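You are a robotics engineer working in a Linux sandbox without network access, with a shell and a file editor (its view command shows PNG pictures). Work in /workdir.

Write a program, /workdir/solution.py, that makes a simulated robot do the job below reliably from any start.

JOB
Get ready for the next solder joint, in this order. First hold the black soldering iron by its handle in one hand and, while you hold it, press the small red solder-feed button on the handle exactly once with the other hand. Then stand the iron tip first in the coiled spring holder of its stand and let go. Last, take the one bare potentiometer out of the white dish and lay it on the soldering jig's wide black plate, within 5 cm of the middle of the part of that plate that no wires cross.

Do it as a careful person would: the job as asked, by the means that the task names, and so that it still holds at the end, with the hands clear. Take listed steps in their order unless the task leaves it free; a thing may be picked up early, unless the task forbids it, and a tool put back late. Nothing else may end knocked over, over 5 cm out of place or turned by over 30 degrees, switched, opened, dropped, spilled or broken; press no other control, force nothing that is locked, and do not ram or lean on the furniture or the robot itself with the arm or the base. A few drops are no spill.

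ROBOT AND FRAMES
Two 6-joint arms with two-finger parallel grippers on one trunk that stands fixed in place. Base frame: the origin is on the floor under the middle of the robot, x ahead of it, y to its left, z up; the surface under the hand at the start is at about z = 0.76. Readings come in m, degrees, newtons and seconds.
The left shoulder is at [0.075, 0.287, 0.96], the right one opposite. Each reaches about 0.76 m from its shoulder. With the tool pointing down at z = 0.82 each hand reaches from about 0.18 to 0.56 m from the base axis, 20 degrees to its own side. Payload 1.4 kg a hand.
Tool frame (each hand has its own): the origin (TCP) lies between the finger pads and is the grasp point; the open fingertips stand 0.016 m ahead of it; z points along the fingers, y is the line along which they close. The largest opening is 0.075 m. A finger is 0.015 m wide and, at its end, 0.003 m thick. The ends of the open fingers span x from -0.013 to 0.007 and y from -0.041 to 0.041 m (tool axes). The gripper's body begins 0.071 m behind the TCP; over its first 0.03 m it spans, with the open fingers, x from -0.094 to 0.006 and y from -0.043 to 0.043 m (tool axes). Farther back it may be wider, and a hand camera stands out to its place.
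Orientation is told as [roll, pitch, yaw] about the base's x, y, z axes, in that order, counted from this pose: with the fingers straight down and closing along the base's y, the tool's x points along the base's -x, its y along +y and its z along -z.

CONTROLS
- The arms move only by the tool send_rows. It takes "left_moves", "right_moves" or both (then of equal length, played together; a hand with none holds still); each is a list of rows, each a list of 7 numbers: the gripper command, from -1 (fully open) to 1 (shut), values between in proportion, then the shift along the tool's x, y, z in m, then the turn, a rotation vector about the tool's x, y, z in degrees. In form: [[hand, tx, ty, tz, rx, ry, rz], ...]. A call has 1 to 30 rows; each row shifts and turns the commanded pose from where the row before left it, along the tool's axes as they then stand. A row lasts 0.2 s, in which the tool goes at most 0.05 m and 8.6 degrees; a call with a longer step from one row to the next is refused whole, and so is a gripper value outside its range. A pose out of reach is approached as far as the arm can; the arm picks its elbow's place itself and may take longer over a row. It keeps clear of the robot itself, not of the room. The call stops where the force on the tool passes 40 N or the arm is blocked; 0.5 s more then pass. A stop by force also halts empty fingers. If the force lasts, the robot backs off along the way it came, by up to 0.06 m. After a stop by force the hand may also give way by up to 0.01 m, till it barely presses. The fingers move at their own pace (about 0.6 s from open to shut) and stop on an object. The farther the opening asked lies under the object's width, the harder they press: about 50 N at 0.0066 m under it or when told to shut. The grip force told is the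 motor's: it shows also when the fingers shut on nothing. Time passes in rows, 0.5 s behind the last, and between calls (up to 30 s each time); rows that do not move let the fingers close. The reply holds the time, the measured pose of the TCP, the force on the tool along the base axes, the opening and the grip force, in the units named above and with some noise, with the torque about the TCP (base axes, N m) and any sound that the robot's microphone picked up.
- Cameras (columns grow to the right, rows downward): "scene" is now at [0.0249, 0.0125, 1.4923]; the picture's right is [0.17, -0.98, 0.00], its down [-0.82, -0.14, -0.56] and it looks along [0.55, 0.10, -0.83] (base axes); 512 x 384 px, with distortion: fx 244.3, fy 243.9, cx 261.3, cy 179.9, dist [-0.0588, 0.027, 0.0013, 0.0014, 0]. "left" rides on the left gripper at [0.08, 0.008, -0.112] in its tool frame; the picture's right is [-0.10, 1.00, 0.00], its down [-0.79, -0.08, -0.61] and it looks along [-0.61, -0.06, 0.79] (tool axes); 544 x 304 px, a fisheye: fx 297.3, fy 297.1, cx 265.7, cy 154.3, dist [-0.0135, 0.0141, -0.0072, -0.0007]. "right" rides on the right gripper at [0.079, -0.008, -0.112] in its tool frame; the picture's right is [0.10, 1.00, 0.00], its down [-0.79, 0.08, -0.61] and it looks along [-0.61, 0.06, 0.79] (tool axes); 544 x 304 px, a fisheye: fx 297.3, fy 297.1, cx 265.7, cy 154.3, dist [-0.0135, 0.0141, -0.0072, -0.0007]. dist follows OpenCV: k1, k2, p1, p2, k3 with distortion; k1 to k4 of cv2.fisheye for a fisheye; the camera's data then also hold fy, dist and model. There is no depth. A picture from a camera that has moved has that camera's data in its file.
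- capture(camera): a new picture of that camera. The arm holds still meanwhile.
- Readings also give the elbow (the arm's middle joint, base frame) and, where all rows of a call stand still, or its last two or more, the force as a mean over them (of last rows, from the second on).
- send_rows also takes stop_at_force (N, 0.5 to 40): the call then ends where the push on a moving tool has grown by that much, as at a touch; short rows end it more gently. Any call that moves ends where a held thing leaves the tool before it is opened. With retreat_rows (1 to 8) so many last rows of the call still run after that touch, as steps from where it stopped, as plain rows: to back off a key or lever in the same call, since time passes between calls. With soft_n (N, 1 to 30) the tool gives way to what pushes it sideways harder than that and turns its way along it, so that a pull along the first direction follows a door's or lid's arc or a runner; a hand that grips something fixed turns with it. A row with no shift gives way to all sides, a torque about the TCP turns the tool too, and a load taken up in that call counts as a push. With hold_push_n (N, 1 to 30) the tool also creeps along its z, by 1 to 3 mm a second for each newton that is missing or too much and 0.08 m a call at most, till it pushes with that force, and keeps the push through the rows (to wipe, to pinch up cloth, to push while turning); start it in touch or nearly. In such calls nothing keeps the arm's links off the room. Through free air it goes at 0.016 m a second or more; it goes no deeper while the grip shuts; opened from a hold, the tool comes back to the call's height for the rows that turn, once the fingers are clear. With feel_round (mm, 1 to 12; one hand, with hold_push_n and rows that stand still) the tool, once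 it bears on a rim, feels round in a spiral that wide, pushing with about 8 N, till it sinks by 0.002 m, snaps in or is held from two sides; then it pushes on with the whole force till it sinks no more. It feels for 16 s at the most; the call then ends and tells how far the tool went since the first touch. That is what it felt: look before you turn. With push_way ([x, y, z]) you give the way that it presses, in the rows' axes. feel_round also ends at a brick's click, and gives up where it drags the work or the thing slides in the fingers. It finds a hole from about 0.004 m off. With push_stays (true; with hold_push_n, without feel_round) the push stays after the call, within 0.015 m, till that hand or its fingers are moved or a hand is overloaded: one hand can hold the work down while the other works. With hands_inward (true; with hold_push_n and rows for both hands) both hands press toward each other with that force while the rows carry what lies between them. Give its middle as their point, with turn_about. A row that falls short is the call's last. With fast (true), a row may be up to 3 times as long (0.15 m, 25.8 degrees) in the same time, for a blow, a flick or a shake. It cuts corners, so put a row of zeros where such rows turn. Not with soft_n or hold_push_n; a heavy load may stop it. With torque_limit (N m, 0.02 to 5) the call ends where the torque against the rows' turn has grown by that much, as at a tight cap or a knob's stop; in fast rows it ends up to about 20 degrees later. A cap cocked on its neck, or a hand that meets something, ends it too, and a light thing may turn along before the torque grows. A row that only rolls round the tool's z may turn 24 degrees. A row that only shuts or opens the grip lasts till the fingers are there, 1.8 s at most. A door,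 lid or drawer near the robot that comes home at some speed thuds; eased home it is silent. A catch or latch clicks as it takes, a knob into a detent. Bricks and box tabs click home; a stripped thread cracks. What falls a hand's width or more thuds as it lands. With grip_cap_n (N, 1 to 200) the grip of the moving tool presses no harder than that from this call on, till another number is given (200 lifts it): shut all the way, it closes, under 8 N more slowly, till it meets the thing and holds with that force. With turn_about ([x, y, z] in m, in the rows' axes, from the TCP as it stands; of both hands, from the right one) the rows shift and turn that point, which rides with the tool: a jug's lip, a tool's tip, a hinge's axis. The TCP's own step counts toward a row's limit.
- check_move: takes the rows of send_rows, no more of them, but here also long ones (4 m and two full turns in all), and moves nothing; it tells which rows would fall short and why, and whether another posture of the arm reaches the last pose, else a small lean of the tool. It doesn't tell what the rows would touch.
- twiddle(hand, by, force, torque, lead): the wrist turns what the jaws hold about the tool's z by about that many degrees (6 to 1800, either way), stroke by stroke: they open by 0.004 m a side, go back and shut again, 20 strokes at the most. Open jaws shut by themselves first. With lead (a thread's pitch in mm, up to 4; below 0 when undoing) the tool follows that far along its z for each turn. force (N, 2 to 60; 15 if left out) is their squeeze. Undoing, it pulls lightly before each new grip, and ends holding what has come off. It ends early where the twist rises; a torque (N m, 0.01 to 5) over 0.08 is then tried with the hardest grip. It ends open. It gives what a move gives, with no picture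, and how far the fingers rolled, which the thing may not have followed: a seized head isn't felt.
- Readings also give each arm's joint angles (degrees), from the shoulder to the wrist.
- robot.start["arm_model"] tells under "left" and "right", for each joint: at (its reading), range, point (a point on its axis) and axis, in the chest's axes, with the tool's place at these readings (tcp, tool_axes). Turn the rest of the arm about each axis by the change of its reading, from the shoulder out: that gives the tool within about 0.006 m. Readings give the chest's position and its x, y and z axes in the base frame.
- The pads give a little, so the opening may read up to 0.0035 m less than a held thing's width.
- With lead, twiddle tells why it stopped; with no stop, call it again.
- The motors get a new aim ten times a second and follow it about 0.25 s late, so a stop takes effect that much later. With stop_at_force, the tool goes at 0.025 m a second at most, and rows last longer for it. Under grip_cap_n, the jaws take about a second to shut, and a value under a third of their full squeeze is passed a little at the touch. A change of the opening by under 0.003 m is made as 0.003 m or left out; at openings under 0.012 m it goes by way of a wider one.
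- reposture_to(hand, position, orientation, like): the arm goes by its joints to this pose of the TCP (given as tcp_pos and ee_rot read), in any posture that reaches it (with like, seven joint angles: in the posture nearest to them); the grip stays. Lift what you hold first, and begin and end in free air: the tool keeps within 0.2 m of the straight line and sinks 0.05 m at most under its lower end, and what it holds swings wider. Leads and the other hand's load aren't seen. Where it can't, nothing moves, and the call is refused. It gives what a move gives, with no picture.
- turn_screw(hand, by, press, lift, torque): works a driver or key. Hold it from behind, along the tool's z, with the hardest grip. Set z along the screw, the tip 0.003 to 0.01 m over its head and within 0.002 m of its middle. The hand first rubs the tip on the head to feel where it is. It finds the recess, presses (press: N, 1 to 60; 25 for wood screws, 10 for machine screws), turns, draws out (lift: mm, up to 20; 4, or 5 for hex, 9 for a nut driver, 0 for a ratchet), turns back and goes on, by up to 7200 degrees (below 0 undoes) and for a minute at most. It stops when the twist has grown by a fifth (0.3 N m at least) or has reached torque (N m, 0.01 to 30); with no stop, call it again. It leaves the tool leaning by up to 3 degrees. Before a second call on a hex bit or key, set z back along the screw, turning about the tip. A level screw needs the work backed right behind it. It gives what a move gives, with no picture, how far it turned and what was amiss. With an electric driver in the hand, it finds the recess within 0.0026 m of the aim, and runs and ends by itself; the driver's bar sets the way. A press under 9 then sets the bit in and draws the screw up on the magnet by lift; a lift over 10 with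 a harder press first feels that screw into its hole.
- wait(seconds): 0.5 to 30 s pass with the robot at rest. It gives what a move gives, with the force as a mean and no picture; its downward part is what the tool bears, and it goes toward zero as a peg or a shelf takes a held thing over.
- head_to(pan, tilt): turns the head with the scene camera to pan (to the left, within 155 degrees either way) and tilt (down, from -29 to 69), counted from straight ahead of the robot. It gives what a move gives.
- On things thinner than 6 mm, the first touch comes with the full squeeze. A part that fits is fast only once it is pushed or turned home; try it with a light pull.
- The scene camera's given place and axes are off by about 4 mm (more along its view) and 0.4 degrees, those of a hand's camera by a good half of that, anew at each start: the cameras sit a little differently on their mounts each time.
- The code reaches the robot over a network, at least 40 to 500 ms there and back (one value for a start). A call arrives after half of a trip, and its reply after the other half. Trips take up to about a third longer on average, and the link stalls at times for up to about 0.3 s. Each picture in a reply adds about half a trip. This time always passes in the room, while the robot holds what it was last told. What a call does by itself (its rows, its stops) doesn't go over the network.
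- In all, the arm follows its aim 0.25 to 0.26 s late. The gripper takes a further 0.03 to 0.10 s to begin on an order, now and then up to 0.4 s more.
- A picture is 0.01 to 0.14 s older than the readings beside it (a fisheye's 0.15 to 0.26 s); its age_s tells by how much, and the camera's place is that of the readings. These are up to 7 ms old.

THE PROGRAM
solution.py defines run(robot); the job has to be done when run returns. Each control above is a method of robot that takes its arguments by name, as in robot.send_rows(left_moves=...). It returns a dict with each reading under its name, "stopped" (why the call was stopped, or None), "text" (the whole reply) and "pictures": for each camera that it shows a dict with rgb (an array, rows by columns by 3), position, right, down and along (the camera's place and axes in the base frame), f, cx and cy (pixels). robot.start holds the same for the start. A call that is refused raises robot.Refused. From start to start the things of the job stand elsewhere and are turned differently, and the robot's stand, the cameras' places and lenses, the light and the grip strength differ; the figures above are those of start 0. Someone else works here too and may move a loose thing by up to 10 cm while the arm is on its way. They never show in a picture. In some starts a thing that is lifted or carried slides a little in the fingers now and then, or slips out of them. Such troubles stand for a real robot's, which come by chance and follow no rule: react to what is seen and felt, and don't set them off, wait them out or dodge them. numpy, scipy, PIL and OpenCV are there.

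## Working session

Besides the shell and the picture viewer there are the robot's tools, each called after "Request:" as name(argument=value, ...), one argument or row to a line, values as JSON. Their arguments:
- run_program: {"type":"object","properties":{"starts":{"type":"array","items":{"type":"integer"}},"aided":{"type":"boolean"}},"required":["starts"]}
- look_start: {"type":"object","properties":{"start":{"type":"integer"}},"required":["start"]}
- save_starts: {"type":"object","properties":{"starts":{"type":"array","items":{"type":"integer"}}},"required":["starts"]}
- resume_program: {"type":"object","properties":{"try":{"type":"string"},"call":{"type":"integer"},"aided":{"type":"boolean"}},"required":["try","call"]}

Start 0 reads:
clock: 0.0
left_tcp_pos: [0.2558, 0.1001, 1.0248]
left_ee_rot: [0.0, -0.4, 0.0]
left_wrist_force: [0.1, 1.2, -0.1]
left_torque: [0.02, 0.0, 0.01]
left_finger_gap: 0.075
left_grasp_force: 0.0
left_joint angles: [40.0, 9.3, 0.0, 84.2, 86.2, 90.3, 40.0]
left_elbow: [0.108, 0.2599, 1.2211]
right_tcp_pos: [0.303, -0.141, 0.9676]
right_ee_rot: [0.5, -0.3, 0.0]
right_wrist_force: [0.6, -0.1, -0.3]
right_torque: [0.02, 0.02, -0.02]
right_finger_gap: 0.075
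right_grasp_force: 0.1
right_joint angles: [28.8, 11.8, 0.0, 94.3, 73.4, 89.6, 28.8]
right_elbow: [0.1251, -0.264, 1.2181]
chest position: [0.0, -0.0, 0.9601]
chest axes: [[1.0, -0.0002, 0.0], [0.0002, 1.0, 0.0], [0.0, 0.0, 1.0]]
head pan, tilt: [10.0, 56.2]
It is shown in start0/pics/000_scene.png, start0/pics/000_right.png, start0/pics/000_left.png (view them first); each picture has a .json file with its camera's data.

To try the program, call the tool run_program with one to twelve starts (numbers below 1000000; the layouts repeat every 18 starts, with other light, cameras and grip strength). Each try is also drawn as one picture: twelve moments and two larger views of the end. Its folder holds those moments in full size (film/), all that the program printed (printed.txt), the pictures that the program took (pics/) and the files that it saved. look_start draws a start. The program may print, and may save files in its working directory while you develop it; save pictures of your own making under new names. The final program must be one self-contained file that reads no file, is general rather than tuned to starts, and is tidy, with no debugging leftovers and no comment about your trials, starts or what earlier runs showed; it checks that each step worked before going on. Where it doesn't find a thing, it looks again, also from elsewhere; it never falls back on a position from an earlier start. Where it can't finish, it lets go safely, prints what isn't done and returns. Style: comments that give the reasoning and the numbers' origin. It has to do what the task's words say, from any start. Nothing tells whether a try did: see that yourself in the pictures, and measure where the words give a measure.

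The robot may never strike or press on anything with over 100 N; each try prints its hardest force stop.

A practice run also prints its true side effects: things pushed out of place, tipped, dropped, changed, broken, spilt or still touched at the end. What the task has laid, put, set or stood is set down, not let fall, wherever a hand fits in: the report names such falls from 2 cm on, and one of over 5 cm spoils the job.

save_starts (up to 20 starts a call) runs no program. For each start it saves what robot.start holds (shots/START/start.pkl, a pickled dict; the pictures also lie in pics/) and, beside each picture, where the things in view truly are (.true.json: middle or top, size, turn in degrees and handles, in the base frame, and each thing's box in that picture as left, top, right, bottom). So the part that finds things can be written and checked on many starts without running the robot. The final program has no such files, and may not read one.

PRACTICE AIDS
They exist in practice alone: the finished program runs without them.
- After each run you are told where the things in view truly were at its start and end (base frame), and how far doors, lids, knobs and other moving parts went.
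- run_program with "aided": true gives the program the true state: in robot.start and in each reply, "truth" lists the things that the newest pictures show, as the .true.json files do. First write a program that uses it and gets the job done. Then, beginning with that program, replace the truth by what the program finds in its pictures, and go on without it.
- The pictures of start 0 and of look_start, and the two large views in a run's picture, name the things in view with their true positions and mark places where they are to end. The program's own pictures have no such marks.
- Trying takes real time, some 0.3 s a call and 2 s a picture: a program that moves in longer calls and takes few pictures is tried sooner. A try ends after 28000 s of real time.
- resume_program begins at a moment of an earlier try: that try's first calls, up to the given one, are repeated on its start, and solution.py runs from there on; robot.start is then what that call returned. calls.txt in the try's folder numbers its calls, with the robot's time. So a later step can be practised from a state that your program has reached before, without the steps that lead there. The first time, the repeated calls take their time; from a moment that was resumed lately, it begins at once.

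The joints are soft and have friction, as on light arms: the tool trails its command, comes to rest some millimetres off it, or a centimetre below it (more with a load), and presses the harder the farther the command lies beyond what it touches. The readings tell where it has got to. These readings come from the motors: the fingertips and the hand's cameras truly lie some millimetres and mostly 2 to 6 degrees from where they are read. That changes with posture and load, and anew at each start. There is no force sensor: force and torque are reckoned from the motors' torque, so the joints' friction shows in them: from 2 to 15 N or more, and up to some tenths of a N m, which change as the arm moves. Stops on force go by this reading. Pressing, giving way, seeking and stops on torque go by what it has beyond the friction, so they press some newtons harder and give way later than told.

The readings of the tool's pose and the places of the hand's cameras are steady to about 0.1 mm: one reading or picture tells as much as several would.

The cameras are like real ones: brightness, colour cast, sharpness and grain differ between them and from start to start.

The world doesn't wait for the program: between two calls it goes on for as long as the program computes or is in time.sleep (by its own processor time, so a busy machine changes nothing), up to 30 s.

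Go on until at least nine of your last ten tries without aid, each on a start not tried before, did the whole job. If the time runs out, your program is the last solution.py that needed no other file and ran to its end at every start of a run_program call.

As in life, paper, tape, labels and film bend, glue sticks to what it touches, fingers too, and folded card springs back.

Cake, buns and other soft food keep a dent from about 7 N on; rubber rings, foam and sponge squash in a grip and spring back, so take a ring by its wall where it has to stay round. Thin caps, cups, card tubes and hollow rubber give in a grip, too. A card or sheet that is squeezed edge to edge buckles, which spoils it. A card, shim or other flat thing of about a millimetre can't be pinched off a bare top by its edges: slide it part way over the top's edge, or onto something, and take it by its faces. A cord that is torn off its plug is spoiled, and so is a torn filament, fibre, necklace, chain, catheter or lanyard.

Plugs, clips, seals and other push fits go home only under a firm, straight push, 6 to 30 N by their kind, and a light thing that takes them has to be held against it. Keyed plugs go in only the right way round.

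```bash
cd /workdir; ls -laR . | head -50; cat start0/pics/*.json; nproc; free -g; python3 -c "import cv2, scipy, numpy; print(cv2.__version__, scipy.__version__, numpy.__version__)"; pip list 2>/dev/null | head -60
```

```text
.:
total 16
drwxr-xr-x  4 agent agent 4096 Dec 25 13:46 .
drwxr-xr-x 22 root  root  4096 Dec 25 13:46 ..
drwxr-xr-x  2 agent agent 4096 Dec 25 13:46 pics
drwxr-xr-x  3 agent agent 4096 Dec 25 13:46 start0

./pics:
total 8
drwxr-xr-x 2 agent agent 4096 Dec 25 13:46 .
drwxr-xr-x 4 agent agent 4096 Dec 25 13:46 ..

./start0:
total 12
drwxr-xr-x 3 agent agent 4096 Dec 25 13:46 .
drwxr-xr-x 4 agent agent 4096 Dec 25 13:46 ..
drwxr-xr-x 2 agent agent 4096 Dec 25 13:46 pics

./start0/pics:
total 772
drwxr-xr-x 2 agent agent   4096 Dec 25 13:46 .
drwxr-xr-x 3 agent agent   4096 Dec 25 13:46 ..
-rw-r--r-- 1 agent agent    275 Jan  1  1970 000_left.json
-rw-r--r-- 1 agent agent 237420 Jan  1  1970 000_left.png
-rw-r--r-- 1 agent agent    275 Jan  1  1970 000_right.json
-rw-r--r-- 1 agent agent 270384 Jan  1  1970 000_right.png
-rw-r--r-- 1 agent agent    274 Jan  1  1970 000_scene.json
-rw-r--r-- 1 agent agent 254523 Jan  1  1970 000_scene.png
{"position": [0.1759, 0.1081, 1.1365], "right": [0.0963, 0.9954, -0.0], "down": [0.7829, -0.0757, 0.6175], "along": [0.6146, -0.0594, -0.7865], "f": 297.3, "cx": 265.7, "cy": 154.3, "fy": 297.1, "dist": [-0.0135, 0.0141, -0.0072, -0.0007], "model": "fisheye", "age_s": 0.208}{"position": [0.223, -0.1505, 1.0798], "right": [-0.0999, 0.9949, 0.0078], "down": [0.7846, 0.0739, 0.6155], "along": [0.6119, 0.0676, -0.788], "f": 297.3, "cx": 265.7, "cy": 154.3, "fy": 297.1, "dist": [-0.0135, 0.0141, -0.0072, -0.0007], "model": "fisheye", "age_s": 0.223}{"position": [0.0249, 0.0125, 1.4923], "right": [0.1734, -0.9849, 0.0], "down":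 [-0.8186, -0.1441, -0.556], "along": [0.5476, 0.0964, -0.8312], "f": 244.3, "cx": 261.3, "cy": 179.9, "fy": 243.9, "dist": [-0.0588, 0.027, 0.0013, 0.0014, 0], "model": "radial", "age_s": 0.028}2
               total        used        free      shared  buff/cache   available
Mem:               3           0           3           0           0           3
Swap:              0           0           0
4.12.0 1.16.1 2.3.5
```

View /workdir/start0/pics/000_scene.png

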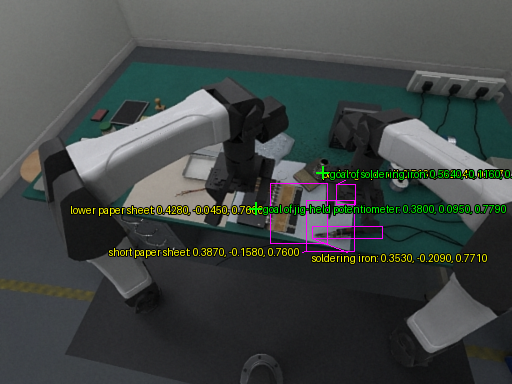

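View /workdir/start0/pics/000_right.png

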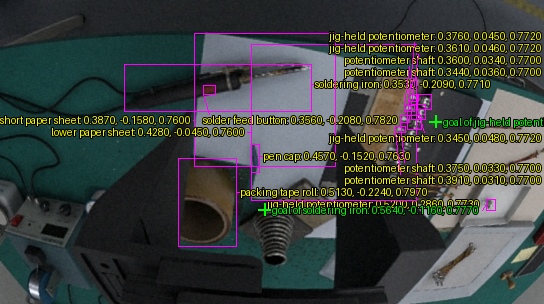

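View /workdir/start0/pics/000_left.png

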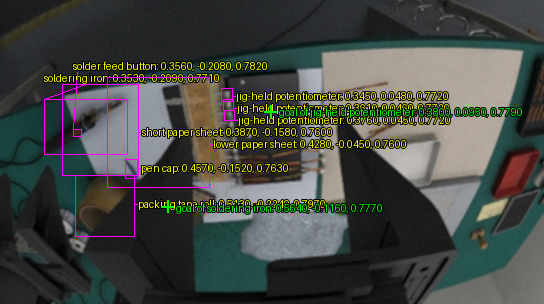

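Request:
save_starts(
  starts=[0,1,2,3,4,5,6,7,8,9,10,11,12,13,14,15,16,17],
)

```text
shots/0: start.pkl, pics/000_scene.true.json, pics/000_right.true.json, pics/000_left.true.json
shots/1: start.pkl, pics/000_scene.true.json, pics/000_right.true.json, pics/000_left.true.json
shots/2: start.pkl, pics/000_scene.true.json, pics/000_right.true.json, pics/000_left.true.json
shots/3: start.pkl, pics/000_scene.true.json, pics/000_right.true.json, pics/000_left.true.json
shots/4: start.pkl, pics/000_scene.true.json, pics/000_right.true.json, pics/000_left.true.json
shots/5: start.pkl, pics/000_scene.true.json, pics/000_right.true.json, pics/000_left.true.json
shots/6: start.pkl, pics/000_scene.true.json, pics/000_right.true.json, pics/000_left.true.json
shots/7: start.pkl, pics/000_scene.true.json, pics/000_right.true.json, pics/000_left.true.json
shots/8: start.pkl, pics/000_scene.true.json, pics/000_right.true.json, pics/000_left.true.json
shots/9: start.pkl, pics/000_scene.true.json, pics/000_right.true.json, pics/000_left.true.json
shots/10: start.pkl, pics/000_scene.true.json, pics/000_right.true.json, pics/000_left.true.json
shots/11: start.pkl, pics/000_scene.true.json, pics/000_right.true.json, pics/000_left.true.json
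shots/12: start.pkl, pics/000_scene.true.json, pics/000_right.true.json, pics/000_left.true.json
shots/13: start.pkl, pics/000_scene.true.json, pics/000_right.true.json, pics/000_left.true.json
shots/14: start.pkl, pics/000_scene.true.json, pics/000_right.true.json, pics/000_left.true.json
shots/15: start.pkl, pics/000_scene.true.json, pics/000_right.true.json, pics/000_left.true.json
shots/16: start.pkl, pics/000_scene.true.json, pics/000_right.true.json, pics/000_left.true.json
shots/17: start.pkl, pics/000_scene.true.json, pics/000_right.true.json, pics/000_left.true.json
```

```bash
cd /workdir; ls shots/0 shots/0/pics; for f in shots/0/pics/*.true.json; do echo $f; cat $f; echo; done; python3 -c "
import pickle
d=pickle.load(open('shots/0/start.pkl','rb'))
for k,v in d.items():
    if k=='pictures':
        for c,p in v.items(): print(c,{kk:(vv.shape if hasattr(vv,'shape') else vv) for kk,vv in p.items()})
    else: print(k,':',v)
"
```

```text
shots/0:
pics
start.pkl

shots/0/pics:
000_left.json
000_left.png
000_left.true.json
000_right.json
000_right.png
000_right.true.json
000_scene.json
000_scene.png
000_scene.true.json
shots/0/pics/000_left.true.json
{"time_s": 0.0, "things": [{"name": "soldering iron", "centre": [0.353, -0.209, 0.771], "size": [0.227, 0.029, 0.021], "yaw": 106.0, "tilt": 0, "foot_top_z": [0.76, 0.782], "handles": [[0.367, -0.247, 0.771]], "box": [44, 99, 127, 154]}, {"name": "solder feed button", "centre": [0.356, -0.208, 0.782], "handles": [[0.356, -0.208, 0.784]], "moves": "slides", "axis": [0.0, 0.0, -1.0], "now": -0.0, "shut_open": [0.0, 0.002], "box": [73, 129, 81, 136]}, {"name": "spring holder", "top": [0.564, -0.116, 0.777], "size": [0.026, 0.026], "yaw": -90.0}, {"name": "jig-held potentiometer", "centre": [0.52, 0.286, 0.773], "size":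 [0.014, 0.014, 0.017], "yaw": -90.0, "tilt": 16, "foot_top_z": [0.763, 0.783]}, {"name": "black jig plate", "top": [0.38, 0.095, 0.779], "size": [0.088, 0.1], "yaw": -95.0}, {"name": "short paper sheet", "centre": [0.387, -0.158, 0.76], "corners": [[0.479, -0.106, 0.76], [0.311, -0.076, 0.76], [0.297, -0.216, 0.761], [0.461, -0.234, 0.76]], "top_z": 0.761, "own_corners": [[0.311, -0.076, 0.76], [0.297, -0.216, 0.761], [0.461, -0.234, 0.76], [0.479, -0.106, 0.76]], "lies_open": 1.0, "box": [62, 84, 138, 175]}, {"name": "pen cap", "centre": [0.457, -0.152, 0.763], "size": [0.007, 0.008, 0.043], "yaw": 94.0, "tilt": 92, "foot_top_z": [0.757, 0.769], "box": [125, 159, 137, 178]}, {"name": "lower paper sheet", "centre": [0.428, -0.045, 0.76], "corners": [[0.55, 0.039, 0.76], [0.326, 0.062, 0.76], [0.305, -0.128, 0.761], [0.53, -0.154, 0.76]], "top_z": 0.761, "own_corners": [[0.326, 0.062, 0.76], [0.305, -0.128, 0.761], [0.53, -0.154, 0.76], [0.55, 0.039, 0.76]], "lies_open": 1.0, "box": [107, 77, 209, 187]}, {"name": "potentiometer shaft", "centre": [0.344, 0.036, 0.77], "handles": [[0.344, 0.035, 0.77]], "moves": "turns", "axis": [0.09, 0.99, 0.05], "pivot": [0.344, 0.038, 0.77], "now": 150.0, "shut_open": [0.0, 300.0]}, {"name": "jig-held potentiometer", "centre": [0.345, 0.048, 0.772], "size": [0.014, 0.014, 0.017], "yaw": -95.0, "tilt": 3, "foot_top_z": [0.763, 0.781], "box": [221, 88, 232, 101]}, {"name": "potentiometer shaft", "centre": [0.36, 0.034, 0.77], "handles": [[0.36, 0.033, 0.77]], "moves": "turns", "axis": [0.09, 0.99, 0.05], "pivot": [0.36, 0.036, 0.77], "now": 150.0, "shut_open": [0.0, 300.0]}, {"name": "potentiometer shaft", "centre": [0.375, 0.033, 0.77], "handles": [[0.375, 0.032, 0.77]], "moves": "turns", "axis": [0.09, 0.99, 0.05], "pivot": [0.376, 0.035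, 0.77], "now": 150.0, "shut_open": [0.0, 300.0]}, {"name": "packing tape roll", "centre": [0.513, -0.224, 0.797], "size": [0.095, 0.093, 0.072], "yaw": -90.0, "tilt": 0, "foot_top_z": [0.761, 0.833], "box": [75, 175, 134, 236]}, {"name": "jig-held potentiometer", "centre": [0.361, 0.046, 0.772], "size": [0.014, 0.014, 0.017], "yaw": -95.0, "tilt": 3, "foot_top_z": [0.763, 0.781], "box": [223, 99, 233, 110]}, {"name": "potentiometer shaft", "centre": [0.391, 0.031, 0.77], "handles": [[0.391, 0.031, 0.77]], "moves": "turns", "axis": [0.09, 0.99, 0.05], "pivot": [0.391, 0.034, 0.77], "now": 150.0, "shut_open": [0.0, 300.0]}, {"name": "jig-held potentiometer", "centre": [0.376, 0.045, 0.772], "size": [0.014, 0.014, 0.017], "yaw": -95.0, "tilt": 3, "foot_top_z": [0.763, 0.781], "box": [224, 110, 234, 120]}]}
shots/0/pics/000_right.true.json
{"time_s": 0.0, "things": [{"name": "soldering iron", "centre": [0.353, -0.209, 0.771], "size": [0.227, 0.029, 0.021], "yaw": 106.0, "tilt": 0, "foot_top_z": [0.76, 0.782], "handles": [[0.367, -0.247, 0.771]], "box": [124, 64, 311, 111]}, {"name": "solder feed button", "centre": [0.356, -0.208, 0.782], "handles": [[0.356, -0.208, 0.784]], "moves": "slides", "axis": [0.0, 0.0, -1.0], "now": -0.0, "shut_open": [0.0, 0.002], "box": [203, 85, 215, 94]}, {"name": "spring holder", "top": [0.564, -0.116, 0.777], "size": [0.026, 0.026], "yaw": -90.0}, {"name": "jig-held potentiometer", "centre": [0.52, 0.286, 0.773], "size": [0.014, 0.014, 0.017], "yaw": -90.0, "tilt": 16, "foot_top_z": [0.763, 0.783], "box": [486, 199, 495, 210]}, {"name": "black jig plate", "top": [0.38, 0.095, 0.779], "size": [0.088, 0.1], "yaw": -95.0}, {"name": "short paper sheet", "centre": [0.387, -0.158, 0.76], "corners": [[0.479, -0.106, 0.76], [0.311, -0.076, 0.76], [0.297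, -0.216, 0.761], [0.461, -0.234, 0.76]], "top_z": 0.761, "own_corners": [[0.311, -0.076, 0.76], [0.297, -0.216, 0.761], [0.461, -0.234, 0.76], [0.479, -0.106, 0.76]], "lies_open": 1.0, "box": [194, 33, 335, 166]}, {"name": "pen cap", "centre": [0.457, -0.152, 0.763], "size": [0.007, 0.008, 0.043], "yaw": 94.0, "tilt": 92, "foot_top_z": [0.757, 0.769], "box": [251, 144, 259, 172]}, {"name": "lower paper sheet", "centre": [0.428, -0.045, 0.76], "corners": [[0.55, 0.039, 0.76], [0.326, 0.062, 0.76], [0.305, -0.128, 0.761], [0.53, -0.154, 0.76]], "top_z": 0.761, "own_corners": [[0.326, 0.062, 0.76], [0.305, -0.128, 0.761], [0.53, -0.154, 0.76], [0.55, 0.039, 0.76]], "lies_open": 1.0, "box": [251, 44, 416, 200]}, {"name": "potentiometer shaft", "centre": [0.344, 0.036, 0.77], "handles": [[0.344, 0.035, 0.77]], "moves": "turns", "axis": [0.09, 0.99, 0.05], "pivot": [0.344, 0.038, 0.77], "now": 150.0, "shut_open": [0.0, 300.0], "box": [409, 94, 418, 101]}, {"name": "jig-held potentiometer", "centre": [0.345, 0.048, 0.772], "size": [0.014, 0.014, 0.017], "yaw": -95.0, "tilt": 3, "foot_top_z": [0.763, 0.781], "box": [417, 94, 431, 109]}, {"name": "potentiometer shaft", "centre": [0.36, 0.034, 0.77], "handles": [[0.36, 0.033, 0.77]], "moves": "turns", "axis": [0.09, 0.99, 0.05], "pivot": [0.36, 0.036, 0.77], "now": 150.0, "shut_open": [0.0, 300.0], "box": [404, 105, 414, 111]}, {"name": "potentiometer shaft", "centre": [0.375, 0.033, 0.77], "handles": [[0.375, 0.032, 0.77]], "moves": "turns", "axis": [0.09, 0.99, 0.05], "pivot": [0.376, 0.035, 0.77], "now": 150.0, "shut_open": [0.0, 300.0], "box": [400, 115, 409, 122]}, {"name": "packing tape roll", "centre": [0.513, -0.224, 0.797], "size": [0.095, 0.093, 0.072], "yaw": -90.0, "tilt": 0, "foot_top_z": [0.761, 0.833], "box": [178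, 158, 236, 246]}, {"name": "jig-held potentiometer", "centre": [0.361, 0.046, 0.772], "size": [0.014, 0.014, 0.017], "yaw": -95.0, "tilt": 3, "foot_top_z": [0.763, 0.781], "box": [411, 104, 425, 119]}, {"name": "potentiometer shaft", "centre": [0.391, 0.031, 0.77], "handles": [[0.391, 0.031, 0.77]], "moves": "turns", "axis": [0.09, 0.99, 0.05], "pivot": [0.391, 0.034, 0.77], "now": 150.0, "shut_open": [0.0, 300.0], "box": [395, 126, 405, 132]}, {"name": "jig-held potentiometer", "centre": [0.376, 0.045, 0.772], "size": [0.014, 0.014, 0.017], "yaw": -95.0, "tilt": 3, "foot_top_z": [0.763, 0.781], "box": [407, 115, 421, 129]}]}
shots/0/pics/000_scene.true.json
{"time_s": 0.0, "things": [{"name": "soldering iron", "centre": [0.353, -0.209, 0.771], "size": [0.227, 0.029, 0.021], "yaw": 106.0, "tilt": 0, "foot_top_z": [0.76, 0.782], "handles": [[0.367, -0.247, 0.771]], "box": [312, 226, 382, 238]}, {"name": "solder feed button", "centre": [0.356, -0.208, 0.782], "handles": [[0.356, -0.208, 0.784]], "moves": "slides", "axis": [0.0, 0.0, -1.0], "now": -0.0, "shut_open": [0.0, 0.002]}, {"name": "spring holder", "top": [0.564, -0.116, 0.777], "size": [0.026, 0.026], "yaw": -90.0}, {"name": "jig-held potentiometer", "centre": [0.52, 0.286, 0.773], "size": [0.014, 0.014, 0.017], "yaw": -90.0, "tilt": 16, "foot_top_z": [0.763, 0.783]}, {"name": "black jig plate", "top": [0.38, 0.095, 0.779], "size": [0.088, 0.1], "yaw": -95.0}, {"name": "short paper sheet", "centre": [0.387, -0.158, 0.76], "corners": [[0.479, -0.106, 0.76], [0.311, -0.076, 0.76], [0.297, -0.216, 0.761], [0.461, -0.234, 0.76]], "top_z": 0.761, "own_corners": [[0.311, -0.076, 0.76], [0.297, -0.216, 0.761], [0.461, -0.234, 0.76], [0.479, -0.106, 0.76]], "lies_open": 1.0, "box": [306, 200, 354, 251]}, {"name": "pen cap",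 "centre": [0.457, -0.152, 0.763], "size": [0.007, 0.008, 0.043], "yaw": 94.0, "tilt": 92, "foot_top_z": [0.757, 0.769]}, {"name": "lower paper sheet", "centre": [0.428, -0.045, 0.76], "corners": [[0.55, 0.039, 0.76], [0.326, 0.062, 0.76], [0.305, -0.128, 0.761], [0.53, -0.154, 0.76]], "top_z": 0.761, "own_corners": [[0.326, 0.062, 0.76], [0.305, -0.128, 0.761], [0.53, -0.154, 0.76], [0.55, 0.039, 0.76]], "lies_open": 1.0, "box": [270, 183, 327, 243]}, {"name": "potentiometer shaft", "centre": [0.344, 0.036, 0.77], "handles": [[0.344, 0.035, 0.77]], "moves": "turns", "axis": [0.09, 0.99, 0.05], "pivot": [0.344, 0.038, 0.77], "now": 150.0, "shut_open": [0.0, 300.0]}, {"name": "jig-held potentiometer", "centre": [0.345, 0.048, 0.772], "size": [0.014, 0.014, 0.017], "yaw": -95.0, "tilt": 3, "foot_top_z": [0.763, 0.781]}, {"name": "potentiometer shaft", "centre": [0.36, 0.034, 0.77], "handles": [[0.36, 0.033, 0.77]], "moves": "turns", "axis": [0.09, 0.99, 0.05], "pivot": [0.36, 0.036, 0.77], "now": 150.0, "shut_open": [0.0, 300.0]}, {"name": "potentiometer shaft", "centre": [0.375, 0.033, 0.77], "handles": [[0.375, 0.032, 0.77]], "moves": "turns", "axis": [0.09, 0.99, 0.05], "pivot": [0.376, 0.035, 0.77], "now": 150.0, "shut_open": [0.0, 300.0]}, {"name": "packing tape roll", "centre": [0.513, -0.224, 0.797], "size": [0.095, 0.093, 0.072], "yaw": -90.0, "tilt": 0, "foot_top_z": [0.761, 0.833], "box": [336, 184, 355, 204]}, {"name": "jig-held potentiometer", "centre": [0.361, 0.046, 0.772], "size": [0.014, 0.014, 0.017], "yaw": -95.0, "tilt": 3, "foot_top_z": [0.763, 0.781]}, {"name": "potentiometer shaft", "centre": [0.391, 0.031, 0.77], "handles": [[0.391, 0.031, 0.77]], "moves": "turns", "axis": [0.09, 0.99, 0.05], "pivot": [0.391, 0.034, 0.77], "now": 150.0, "shut_open":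 [0.0, 300.0]}, {"name": "jig-held potentiometer", "centre": [0.376, 0.045, 0.772], "size": [0.014, 0.014, 0.017], "yaw": -95.0, "tilt": 3, "foot_top_z": [0.763, 0.781]}]}
stopped : None
text : clock: 0.0
left_tcp_pos: [0.2558, 0.1001, 1.0248]
left_ee_rot: [0.0, -0.4, 0.0]
left_wrist_force: [0.1, 1.2, -0.1]
left_torque: [0.02, 0.0, 0.01]
left_finger_gap: 0.075
left_grasp_force: 0.0
left_joint angles: [40.0, 9.3, 0.0, 84.2, 86.2, 90.3, 40.0]
left_elbow: [0.108, 0.2599, 1.2211]
right_tcp_pos: [0.303, -0.141, 0.9676]
right_ee_rot: [0.5, -0.3, 0.0]
right_wrist_force: [0.6, -0.1, -0.3]
right_torque: [0.02, 0.02, -0.02]
right_finger_gap: 0.075
right_grasp_force: 0.1
right_joint angles: [28.8, 11.8, 0.0, 94.3, 73.4, 89.6, 28.8]
right_elbow: [0.1251, -0.264, 1.2181]
chest position: [0.0, -0.0, 0.9601]
chest axes: [[1.0, -0.0002, 0.0], [0.0002, 1.0, 0.0], [0.0, 0.0, 1.0]]
head pan, tilt: [10.0, 56.2]
clock : 0.0
left_tcp_pos : [0.2558, 0.1001, 1.0248]
left_ee_rot : [0.0, -0.4, 0.0]
left_wrist_force : [0.1, 1.2, -0.1]
left_torque : [0.02, 0.0, 0.01]
left_finger_gap : 0.075
left_grasp_force : 0.0
left_joint angles : [40.0, 9.3, 0.0, 84.2, 86.2, 90.3, 40.0]
left_elbow : [0.108, 0.2599, 1.2211]
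right_tcp_pos : [0.303, -0.141, 0.9676]
right_ee_rot : [0.5, -0.3, 0.0]
right_wrist_force : [0.6, -0.1, -0.3]
right_torque : [0.02, 0.02, -0.02]
right_finger_gap : 0.075
right_grasp_force : 0.1
right_joint angles : [28.8, 11.8, 0.0, 94.3, 73.4, 89.6, 28.8]
right_elbow : [0.1251, -0.264, 1.2181]
chest position : [0.0, -0.0, 0.9601]
chest axes : [[1.0, -0.0002, 0.0], [0.0002, 1.0, 0.0], [0.0, 0.0, 1.0]]
head pan, tilt : [10.0, 56.2]
scene {'position': (3,), 'right': (3,), 'down': (3,), 'along': (3,), 'f': 244.3, 'cx': 261.3, 'cy': 179.9, 'fy': 243.9, 'dist': (5,), 'model': 'radial', 'age_s': 0.028, 'rgb': (384, 512, 3)}
right {'position': (3,), 'right': (3,), 'down': (3,), 'along': (3,), 'f': 297.3, 'cx': 265.7, 'cy': 154.3, 'fy': 297.1, 'dist': (4,), 'model': 'fisheye', 'age_s': 0.223, 'rgb': (304, 544, 3)}
left {'position': (3,), 'right': (3,), 'down': (3,), 'along': (3,), 'f': 297.3, 'cx': 265.7, 'cy': 154.3, 'fy': 297.1, 'dist': (4,), 'model': 'fisheye', 'age_s': 0.208, 'rgb': (304, 544, 3)}
arm_model : {'left': {'at': [39.99, 9.29, 0.0, 84.19, 86.22, 90.3, 39.97], 'range': [[-148.0, 173.0], [-88.0, 118.0], [0.0, 0.0], [2.0, 175.0], [-88.0, 88.0], [2.0, 178.0], [-118.0, 118.0]], 'point': [[0.06, 0.3, -0.0409], [0.0753, 0.2871, 0.0], [0.0753, 0.2871, 0.0], [0.1079, 0.2598, 0.2605], [0.2981, 0.1003, 0.3056], [0.3287, 0.0746, 0.2318], [0.2987, 0.1001, 0.1963]], 'axis': [[0.0, 0.0, -1.0], [0.6426, 0.7662, 0.0], [0.0, 0.0, 0.0], [0.6426, 0.7662, 0.0], [0.6426, 0.7662, 0.0], [0.7662, -0.6426, 0.0052], [-0.0073, -0.0006, 1.0]], 'slides': [False, False, False, False, False, False, False], 'tcp': [0.2556, 0.1001, 0.0649], 'tool_axes': [[-1.0, 0.0003, -0.0073], [0.0003, 1.0, 0.0006], [0.0073, 0.0006, -1.0]]}, 'right': {'at': [28.82, 11.79, 0.0, 94.32, 73.4, 89.64, 28.78], 'range':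 [[-148.0, 173.0], [-88.0, 118.0], [0.0, 0.0], [2.0, 175.0], [-88.0, 88.0], [2.0, 178.0], [-118.0, 118.0]], 'point': [[0.06, -0.3, -0.0409], [0.0775, -0.2903, 0.0], [0.0775, -0.2903, 0.0], [0.1248, -0.2643, 0.2584], [0.3456, -0.1428, 0.2481], [0.3808, -0.1235, 0.1744], [0.3463, -0.1422, 0.1388]], 'axis': [[0.0, 0.0, 1.0], [-0.4821, 0.8761, 0.0], [0.0, 0.0, 0.0], [-0.4821, 0.8761, 0.0], [-0.4821, 0.8761, 0.0], [-0.8761, -0.4821, -0.0085], [0.0044, 0.0095, -0.9999]], 'slides': [False, False, False, False, False, False, False], 'tcp': [0.3029, -0.141, 0.0076], 'tool_axes': [[-1.0, -0.0008, -0.0045], [-0.0008, 1.0, 0.0095], [0.0044, 0.0095, -0.9999]]}}
```

```bash
cd /workdir; mkdir -p tmp; cat > tools.py <<'E'
import numpy as np, cv2, json, pickle, glob, sys
from PIL import Image
def up(path, out, s=3, crop=None):
    im=Image.open(path).convert('RGB')
    if crop: im=im.crop(crop)
    im=im.resize((int(im.width*s),int(im.height*s)),Image.LANCZOS); im.save(out)
def sheet(paths,out,cols=3,s=1,crop=None,labels=None):
    ims=[]
    for i,p in enumerate(paths):
        im=Image.open(p).convert('RGB') if isinstance(p,str) else Image.fromarray(p)
        if crop: im=im.crop(crop)
        if s!=1: im=im.resize((int(im.width*s),int(im.height*s)),Image.LANCZOS)
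        a=np.array(im)
        if labels: cv2.putText(a,str(labels[i]),(4,16),cv2.FONT_HERSHEY_SIMPLEX,0.55,(255,255,0),1,cv2.LINE_AA)
        ims.append(Image.fromarray(a))
    w=max(i.width for i in ims);h=max(i.height for i in ims)
    rows=(len(ims)+cols-1)//cols
    S=Image.new('RGB',(w*cols,h*rows))
    for i,im in enumerate(ims): S.paste(im,((i%cols)*w,(i//cols)*h))
    S.save(out)
E
python3 -c "
from tools import *
up('shots/0/pics/000_scene.png','tmp/a.png',3)
up('shots/0/pics/000_right.png','tmp/b.png',3)
up('shots/0/pics/000_left.png','tmp/c.png',3)
"
python3 - <<'E'
import json,pickle
for s in range(18):
    d=pickle.load(open(f'/workdir/shots/{s}/start.pkl','rb'))
    T={}
    for c in ['scene','left','right']:
        for t in json.load(open(f'/workdir/shots/{s}/pics/000_{c}.true.json'))['things']:
            T.setdefault(t['name'],[])
            k=(t.get('centre') or t.get('top'))
            if not any((u.get('centre') or u.get('top'))==k for u in T[t['name']]): T[t['name']].append(t)
    print(s,'L',d['left_tcp_pos'],'R',d['right_tcp_pos'],d['head pan, tilt'],d['chest position'], d['pictures']['scene']['position'])
    for n in T:
        if n in('potentiometer shaft',) or 'paper' in n: continue
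        for t in (T[n][:1] if n.startswith('jig-') else T[n]):
            print('    ',n,t.get('centre') or t.get('top'),t.get('yaw'),t.get('tilt'),t.get('handles',''))
E
```

```text
0 L [0.2558, 0.1001, 1.0248] R [0.303, -0.141, 0.9676] [10.0, 56.2] [0.0, -0.0, 0.9601] [0.0249 0.0125 1.4923]
     soldering iron [0.353, -0.209, 0.771] 106.0 0 [[0.367, -0.247, 0.771]]
     solder feed button [0.356, -0.208, 0.782] None None [[0.356, -0.208, 0.784]]
     spring holder [0.564, -0.116, 0.777] -90.0 None 
     jig-held potentiometer [0.52, 0.286, 0.773] -90.0 16 
     black jig plate [0.38, 0.095, 0.779] -95.0 None 
     pen cap [0.457, -0.152, 0.763] 94.0 92 
     packing tape roll [0.513, -0.224, 0.797] -90.0 0 
1 L [0.2717, -0.0134, 0.9689] R [0.31, -0.3676, 0.9909] [-17.4, 62.2] [-0.0001, -0.0002, 0.9601] [ 0.0157 -0.0193  1.4859]
     soldering iron [0.269, -0.314, 0.771] 102.0 0 [[0.282, -0.352, 0.771]]
     solder feed button [0.273, -0.312, 0.782] None None [[0.273, -0.312, 0.784]]
     spring holder [0.464, -0.216, 0.777] -90.0 None 
     jig-held potentiometer [0.42, 0.186, 0.773] -90.0 16 
     black jig plate [0.28, -0.005, 0.779] -95.0 None 
     soldering jig [0.319, -0.054, 0.77] -95.0 0 
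     lead wire [0.355, -0.028, 0.78] None None 
2 L [0.2724, 0.0272, 0.9679] R [0.3024, -0.2538, 1.0036] [-4.9, 67.8] [-0.0, -0.0002, 0.9601] [ 0.0114 -0.0049  1.48  ]
     soldering iron [0.312, -0.301, 0.771] 66.0 0 [[0.299, -0.339, 0.771]]
     solder feed button [0.316, -0.302, 0.782] None None [[0.316, -0.302, 0.784]]
     spring holder [0.514, -0.216, 0.777] -90.0 None 
     jig-held potentiometer [0.47, 0.186, 0.773] -90.0 16 
     black jig plate [0.33, -0.005, 0.779] -95.0 None 
     lead plug [0.327, 0.056, 0.763] None None 
     lead wire [0.322, 0.1, 0.762] None None 
     lead wire [0.402, 0.029, 0.78] None None 
     soldering jig [0.369, -0.054, 0.77] -95.0 0 
3 L [0.3203, 0.0981, 0.9675] R [0.3288, -0.2164, 0.9905] [-24.2, 68.8] [0.0001, 0.0002, 0.96] [ 0.0054 -0.0231  1.479 ]
     soldering iron [0.343, -0.269, 0.771] 112.0 0 [[0.362, -0.306, 0.771]]
     solder feed button [0.347, -0.268, 0.782] None None [[0.347, -0.268, 0.784]]
     spring holder [0.564, -0.166, 0.777] -90.0 None 
     jig-held potentiometer [0.52, 0.236, 0.773] -90.0 16 
     black jig plate [0.38, 0.045, 0.779] -95.0 None 
     lead plug [0.377, 0.106, 0.763] None None 
     lead plug [0.457, 0.114, 0.777] None None 
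     wire lead [0.366, 0.205, 0.762] 95.0 1 
     soldering jig [0.419, -0.004, 0.77] -95.0 0 
4 L [0.3207, 0.089, 0.9664] R [0.3328, -0.211, 0.9672] [-11.6, 55.3] [0.0, -0.0, 0.96] [ 0.025  -0.0145  1.4942]
     soldering iron [0.421, -0.235, 0.771] 110.0 0 [[0.438, -0.272, 0.771]]
     solder feed button [0.424, -0.233, 0.782] None None [[0.424, -0.233, 0.784]]
     spring holder [0.614, -0.166, 0.777] -90.0 None 
     jig-held potentiometer [0.57, 0.236, 0.773] -90.0 16 
     black jig plate [0.43, 0.045, 0.779] -95.0 None 
     lead plug [0.427, 0.106, 0.763] None None 
     wire lead [0.416, 0.205, 0.762] 95.0 1 
5 L [0.3232, 0.0911, 0.9675] R [0.3421, -0.194, 0.9669] [5.1, 44.6] [-0.0001, -0.0, 0.96] [0.0362 0.0073 1.5088]
     soldering iron [0.443, -0.255, 0.771] 105.0 0 [[0.458, -0.293, 0.771]]
     solder feed button [0.447, -0.254, 0.782] None None [[0.447, -0.254, 0.784]]
     spring holder [0.664, -0.166, 0.777] -90.0 None 
     jig-held potentiometer [0.62, 0.236, 0.773] -90.0 16 
     black jig plate [0.48, 0.045, 0.779] -95.0 None 
     lead plug [0.477, 0.106, 0.763] None None 
     soldering jig [0.519, -0.004, 0.77] -95.0 0 
     pen cap [0.557, -0.202, 0.763] 95.0 92 
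6 L [0.2745, 0.0007, 0.9684] R [0.3113, -0.2413, 0.9672] [-30.3, 68.6] [-0.0002, -0.0001, 0.96] [ 0.0028 -0.0285  1.4791]
     soldering iron [0.297, -0.317, 0.771] 70.0 0 [[0.287, -0.357, 0.771]]
     solder feed button [0.3, -0.318, 0.782] None None [[0.3, -0.318, 0.784]]
     spring holder [0.514, -0.216, 0.777] -90.0 None 
     jig-held potentiometer [0.47, 0.186, 0.773] -90.0 16 
     black jig plate [0.33, -0.005, 0.779] -95.0 None 
     lead plug [0.327, 0.056, 0.763] None None 
     lead wire [0.324, 0.08, 0.762] None None 
     soldering jig [0.369, -0.054, 0.77] -95.0 0 
7 L [0.3018, 0.1403, 1.0047] R [0.3111, -0.1197, 0.9674] [7.6, 48.3] [-0.0001, 0.0001, 0.96] [0.0326 0.0105 1.5034]
     soldering iron [0.418, -0.19, 0.771] 102.0 0 [[0.43, -0.229, 0.771]]
     solder feed button [0.422, -0.188, 0.782] None None [[0.422, -0.188, 0.784]]
     spring holder [0.614, -0.116, 0.777] -90.0 None 
     jig-held potentiometer [0.57, 0.286, 0.773] -90.0 16 
     black jig plate [0.43, 0.095, 0.779] -95.0 None 
     lead plug [0.427, 0.156, 0.763] None None 
     pen cap [0.507, -0.152, 0.763] 94.0 92 
     soldering jig [0.469, 0.046, 0.77] -95.0 0 
8 L [0.2731, 0.0106, 0.9677] R [0.2865, -0.2703, 0.9665] [-3.0, 55.6] [0.0001, -0.0001, 0.9599] [ 0.0261 -0.0037  1.4938]
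     soldering iron [0.365, -0.299, 0.771] 96.0 0 [[0.373, -0.339, 0.771]]
     solder feed button [0.369, -0.298, 0.782] None None [[0.369, -0.298, 0.784]]
     spring holder [0.564, -0.216, 0.777] -90.0 None 
     jig-held potentiometer [0.52, 0.186, 0.773] -90.0 16 
     black jig plate [0.38, -0.005, 0.779] -95.0 None 
     lead plug [0.377, 0.056, 0.763] None None 
     soldering jig [0.419, -0.054, 0.77] -95.0 0 
9 L [0.2654, 0.067, 0.9674] R [0.2729, -0.191, 1.0275] [-13.7, 60.3] [0.0, -0.0002, 0.9602] [ 0.019  -0.0159  1.4881]
     soldering iron [0.377, -0.256, 0.771] 86.0 0 [[0.378, -0.297, 0.771]]
     solder feed button [0.381, -0.256, 0.782] None None [[0.381, -0.256, 0.784]]
     spring holder [0.564, -0.166, 0.777] -90.0 None 
     jig-held potentiometer [0.52, 0.236, 0.773] -90.0 16 
     black jig plate [0.38, 0.045, 0.779] -95.0 None 
     lead plug [0.377, 0.106, 0.763] None None 
     lead plug [0.457, 0.113, 0.777] None None 
     soldering jig [0.419, -0.004, 0.77] -95.0 0 
     lead wire [0.455, 0.022, 0.78] None None 
10 L [0.2685, 0.0529, 0.9674] R [0.3358, -0.2057, 0.9673] [-3.6, 67.6] [-0.0, 0.0, 0.9599] [ 0.0118 -0.0036  1.4802]
     soldering iron [0.301, -0.248, 0.771] 76.0 0 [[0.295, -0.288, 0.771]]
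     solder feed button [0.305, -0.248, 0.782] None None [[0.305, -0.248, 0.784]]
     spring holder [0.514, -0.166, 0.777] -90.0 None 
     jig-held potentiometer [0.47, 0.236, 0.773] -90.0 16 
     black jig plate [0.33, 0.045, 0.779] -95.0 None 
     pen cap [0.407, -0.202, 0.763] 94.0 92 
     lead plug [0.327, 0.106, 0.763] None None 
11 L [0.315, 0.1114, 0.9676] R [0.3123, -0.1146, 0.9667] [10.6, 58.8] [-0.0001, 0.0001, 0.9602] [0.0215 0.0126 1.4899]
     soldering iron [0.29, -0.169, 0.771] 105.0 0 [[0.304, -0.208, 0.771]]
     solder feed button [0.294, -0.168, 0.782] None None [[0.294, -0.168, 0.784]]
     spring holder [0.514, -0.066, 0.777] -90.0 None 
     jig-held potentiometer [0.47, 0.336, 0.773] -90.0 16 
     black jig plate [0.33, 0.145, 0.779] -95.0 None 
12 L [0.3081, 0.1253, 0.9676] R [0.2912, -0.1612, 0.9902] [-9.8, 64.5] [0.0001, -0.0001, 0.9598] [ 0.0149 -0.0105  1.4833]
     soldering iron [0.267, -0.197, 0.771] 87.0 0 [[0.269, -0.238, 0.771]]
     solder feed button [0.271, -0.197, 0.782] None None [[0.271, -0.197, 0.784]]
     spring holder [0.514, -0.116, 0.777] -90.0 None 
     jig-held potentiometer [0.47, 0.286, 0.773] -90.0 16 
     black jig plate [0.33, 0.095, 0.779] -95.0 None 
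     lead plug [0.327, 0.156, 0.763] None None 
     lead plug [0.407, 0.164, 0.777] None None 
     lead wire [0.402, 0.129, 0.78] None None 
     lead wire [0.324, 0.18, 0.762] None None 
     lead wire [0.322, 0.2, 0.762] None None 
     soldering jig [0.369, 0.046, 0.77] -95.0 0 
13 L [0.2631, 0.0691, 0.967] R [0.2777, -0.1847, 1.0149] [2.2, 56.8] [-0.0001, -0.0, 0.9599] [0.0248 0.0027 1.4923]
     soldering iron [0.228, -0.249, 0.771] 96.0 0 [[0.236, -0.289, 0.771]]
     solder feed button [0.232, -0.248, 0.782] None None [[0.232, -0.248, 0.784]]
     spring holder [0.464, -0.166, 0.777] -90.0 None 
     jig-held potentiometer [0.42, 0.236, 0.773] -90.0 16 
     black jig plate [0.28, 0.045, 0.779] -95.0 None 
     lead wire [0.352, 0.079, 0.78] None None 
     lead plug [0.277, 0.106, 0.763] None None 
     soldering jig [0.319, -0.004, 0.77] -95.0 0 
14 L [0.3184, 0.0945, 0.9681] R [0.3068, -0.1292, 0.991] [-13.6, 65.3] [-0.0001, 0.0, 0.9599] [ 0.0132 -0.0143  1.4826]
     soldering iron [0.4, -0.199, 0.771] 109.0 0 [[0.417, -0.236, 0.771]]
     solder feed button [0.403, -0.197, 0.782] None None [[0.403, -0.197, 0.784]]
     spring holder [0.614, -0.116, 0.777] -90.0 None 
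     jig-held potentiometer [0.57, 0.286, 0.773] -90.0 16 
     black jig plate [0.43, 0.095, 0.779] -95.0 None 
     lead plug [0.427, 0.156, 0.763] None None 
     soldering jig [0.469, 0.046, 0.77] -95.0 0 
     lead wire [0.505, 0.072, 0.78] None None 
15 L [0.2641, 0.0734, 0.9681] R [0.3429, -0.1943, 0.967] [-10.1, 51.1] [0.0003, 0.0, 0.9599] [ 0.0296 -0.0135  1.4997]
     soldering iron [0.369, -0.223, 0.771] 99.0 0 [[0.379, -0.262, 0.771]]
     solder feed button [0.373, -0.222, 0.782] None None [[0.373, -0.222, 0.784]]
     spring holder [0.564, -0.116, 0.777] -90.0 None 
     jig-held potentiometer [0.52, 0.286, 0.773] -90.0 16 
     black jig plate [0.38, 0.095, 0.779] -95.0 None 
     pen cap [0.457, -0.152, 0.763] 94.0 92 
     packing tape roll [0.513, -0.224, 0.797] -90.0 0 
16 L [0.3081, 0.1241, 0.9675] R [0.3021, -0.1413, 0.9673] [6.6, 62.7] [0.0, -0.0, 0.9598] [0.0177 0.0074 1.4854]
     soldering iron [0.398, -0.2, 0.771] 111.0 0 [[0.416, -0.236, 0.771]]
     solder feed button [0.402, -0.198, 0.782] None None [[0.402, -0.198, 0.784]]
     spring holder [0.614, -0.116, 0.777] -90.0 None 
     jig-held potentiometer [0.57, 0.286, 0.773] -90.0 16 
     black jig plate [0.43, 0.095, 0.779] -95.0 None 
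     lead plug [0.427, 0.156, 0.763] None None 
     soldering jig [0.469, 0.046, 0.77] -95.0 0 
     wire lead [0.416, 0.255, 0.762] 95.0 1 
17 L [0.273, 0.0182, 0.9679] R [0.3207, -0.3026, 0.9668] [-4.5, 65.5] [0.0001, -0.0, 0.9601] [ 0.0145 -0.0048  1.4824]
     soldering iron [0.306, -0.283, 0.771] 62.0 0 [[0.291, -0.32, 0.771]]
     solder feed button [0.31, -0.284, 0.782] None None [[0.31, -0.284, 0.784]]
     spring holder [0.514, -0.216, 0.777] -90.0 None 
     jig-held potentiometer [0.47, 0.186, 0.773] -90.0 16 
     black jig plate [0.33, -0.005, 0.779] -95.0 None 
     lead plug [0.327, 0.056, 0.763] None None 
     lead wire [0.324, 0.08, 0.762] None None 
     packing tape roll [0.463, -0.324, 0.797] -90.0 0 
```

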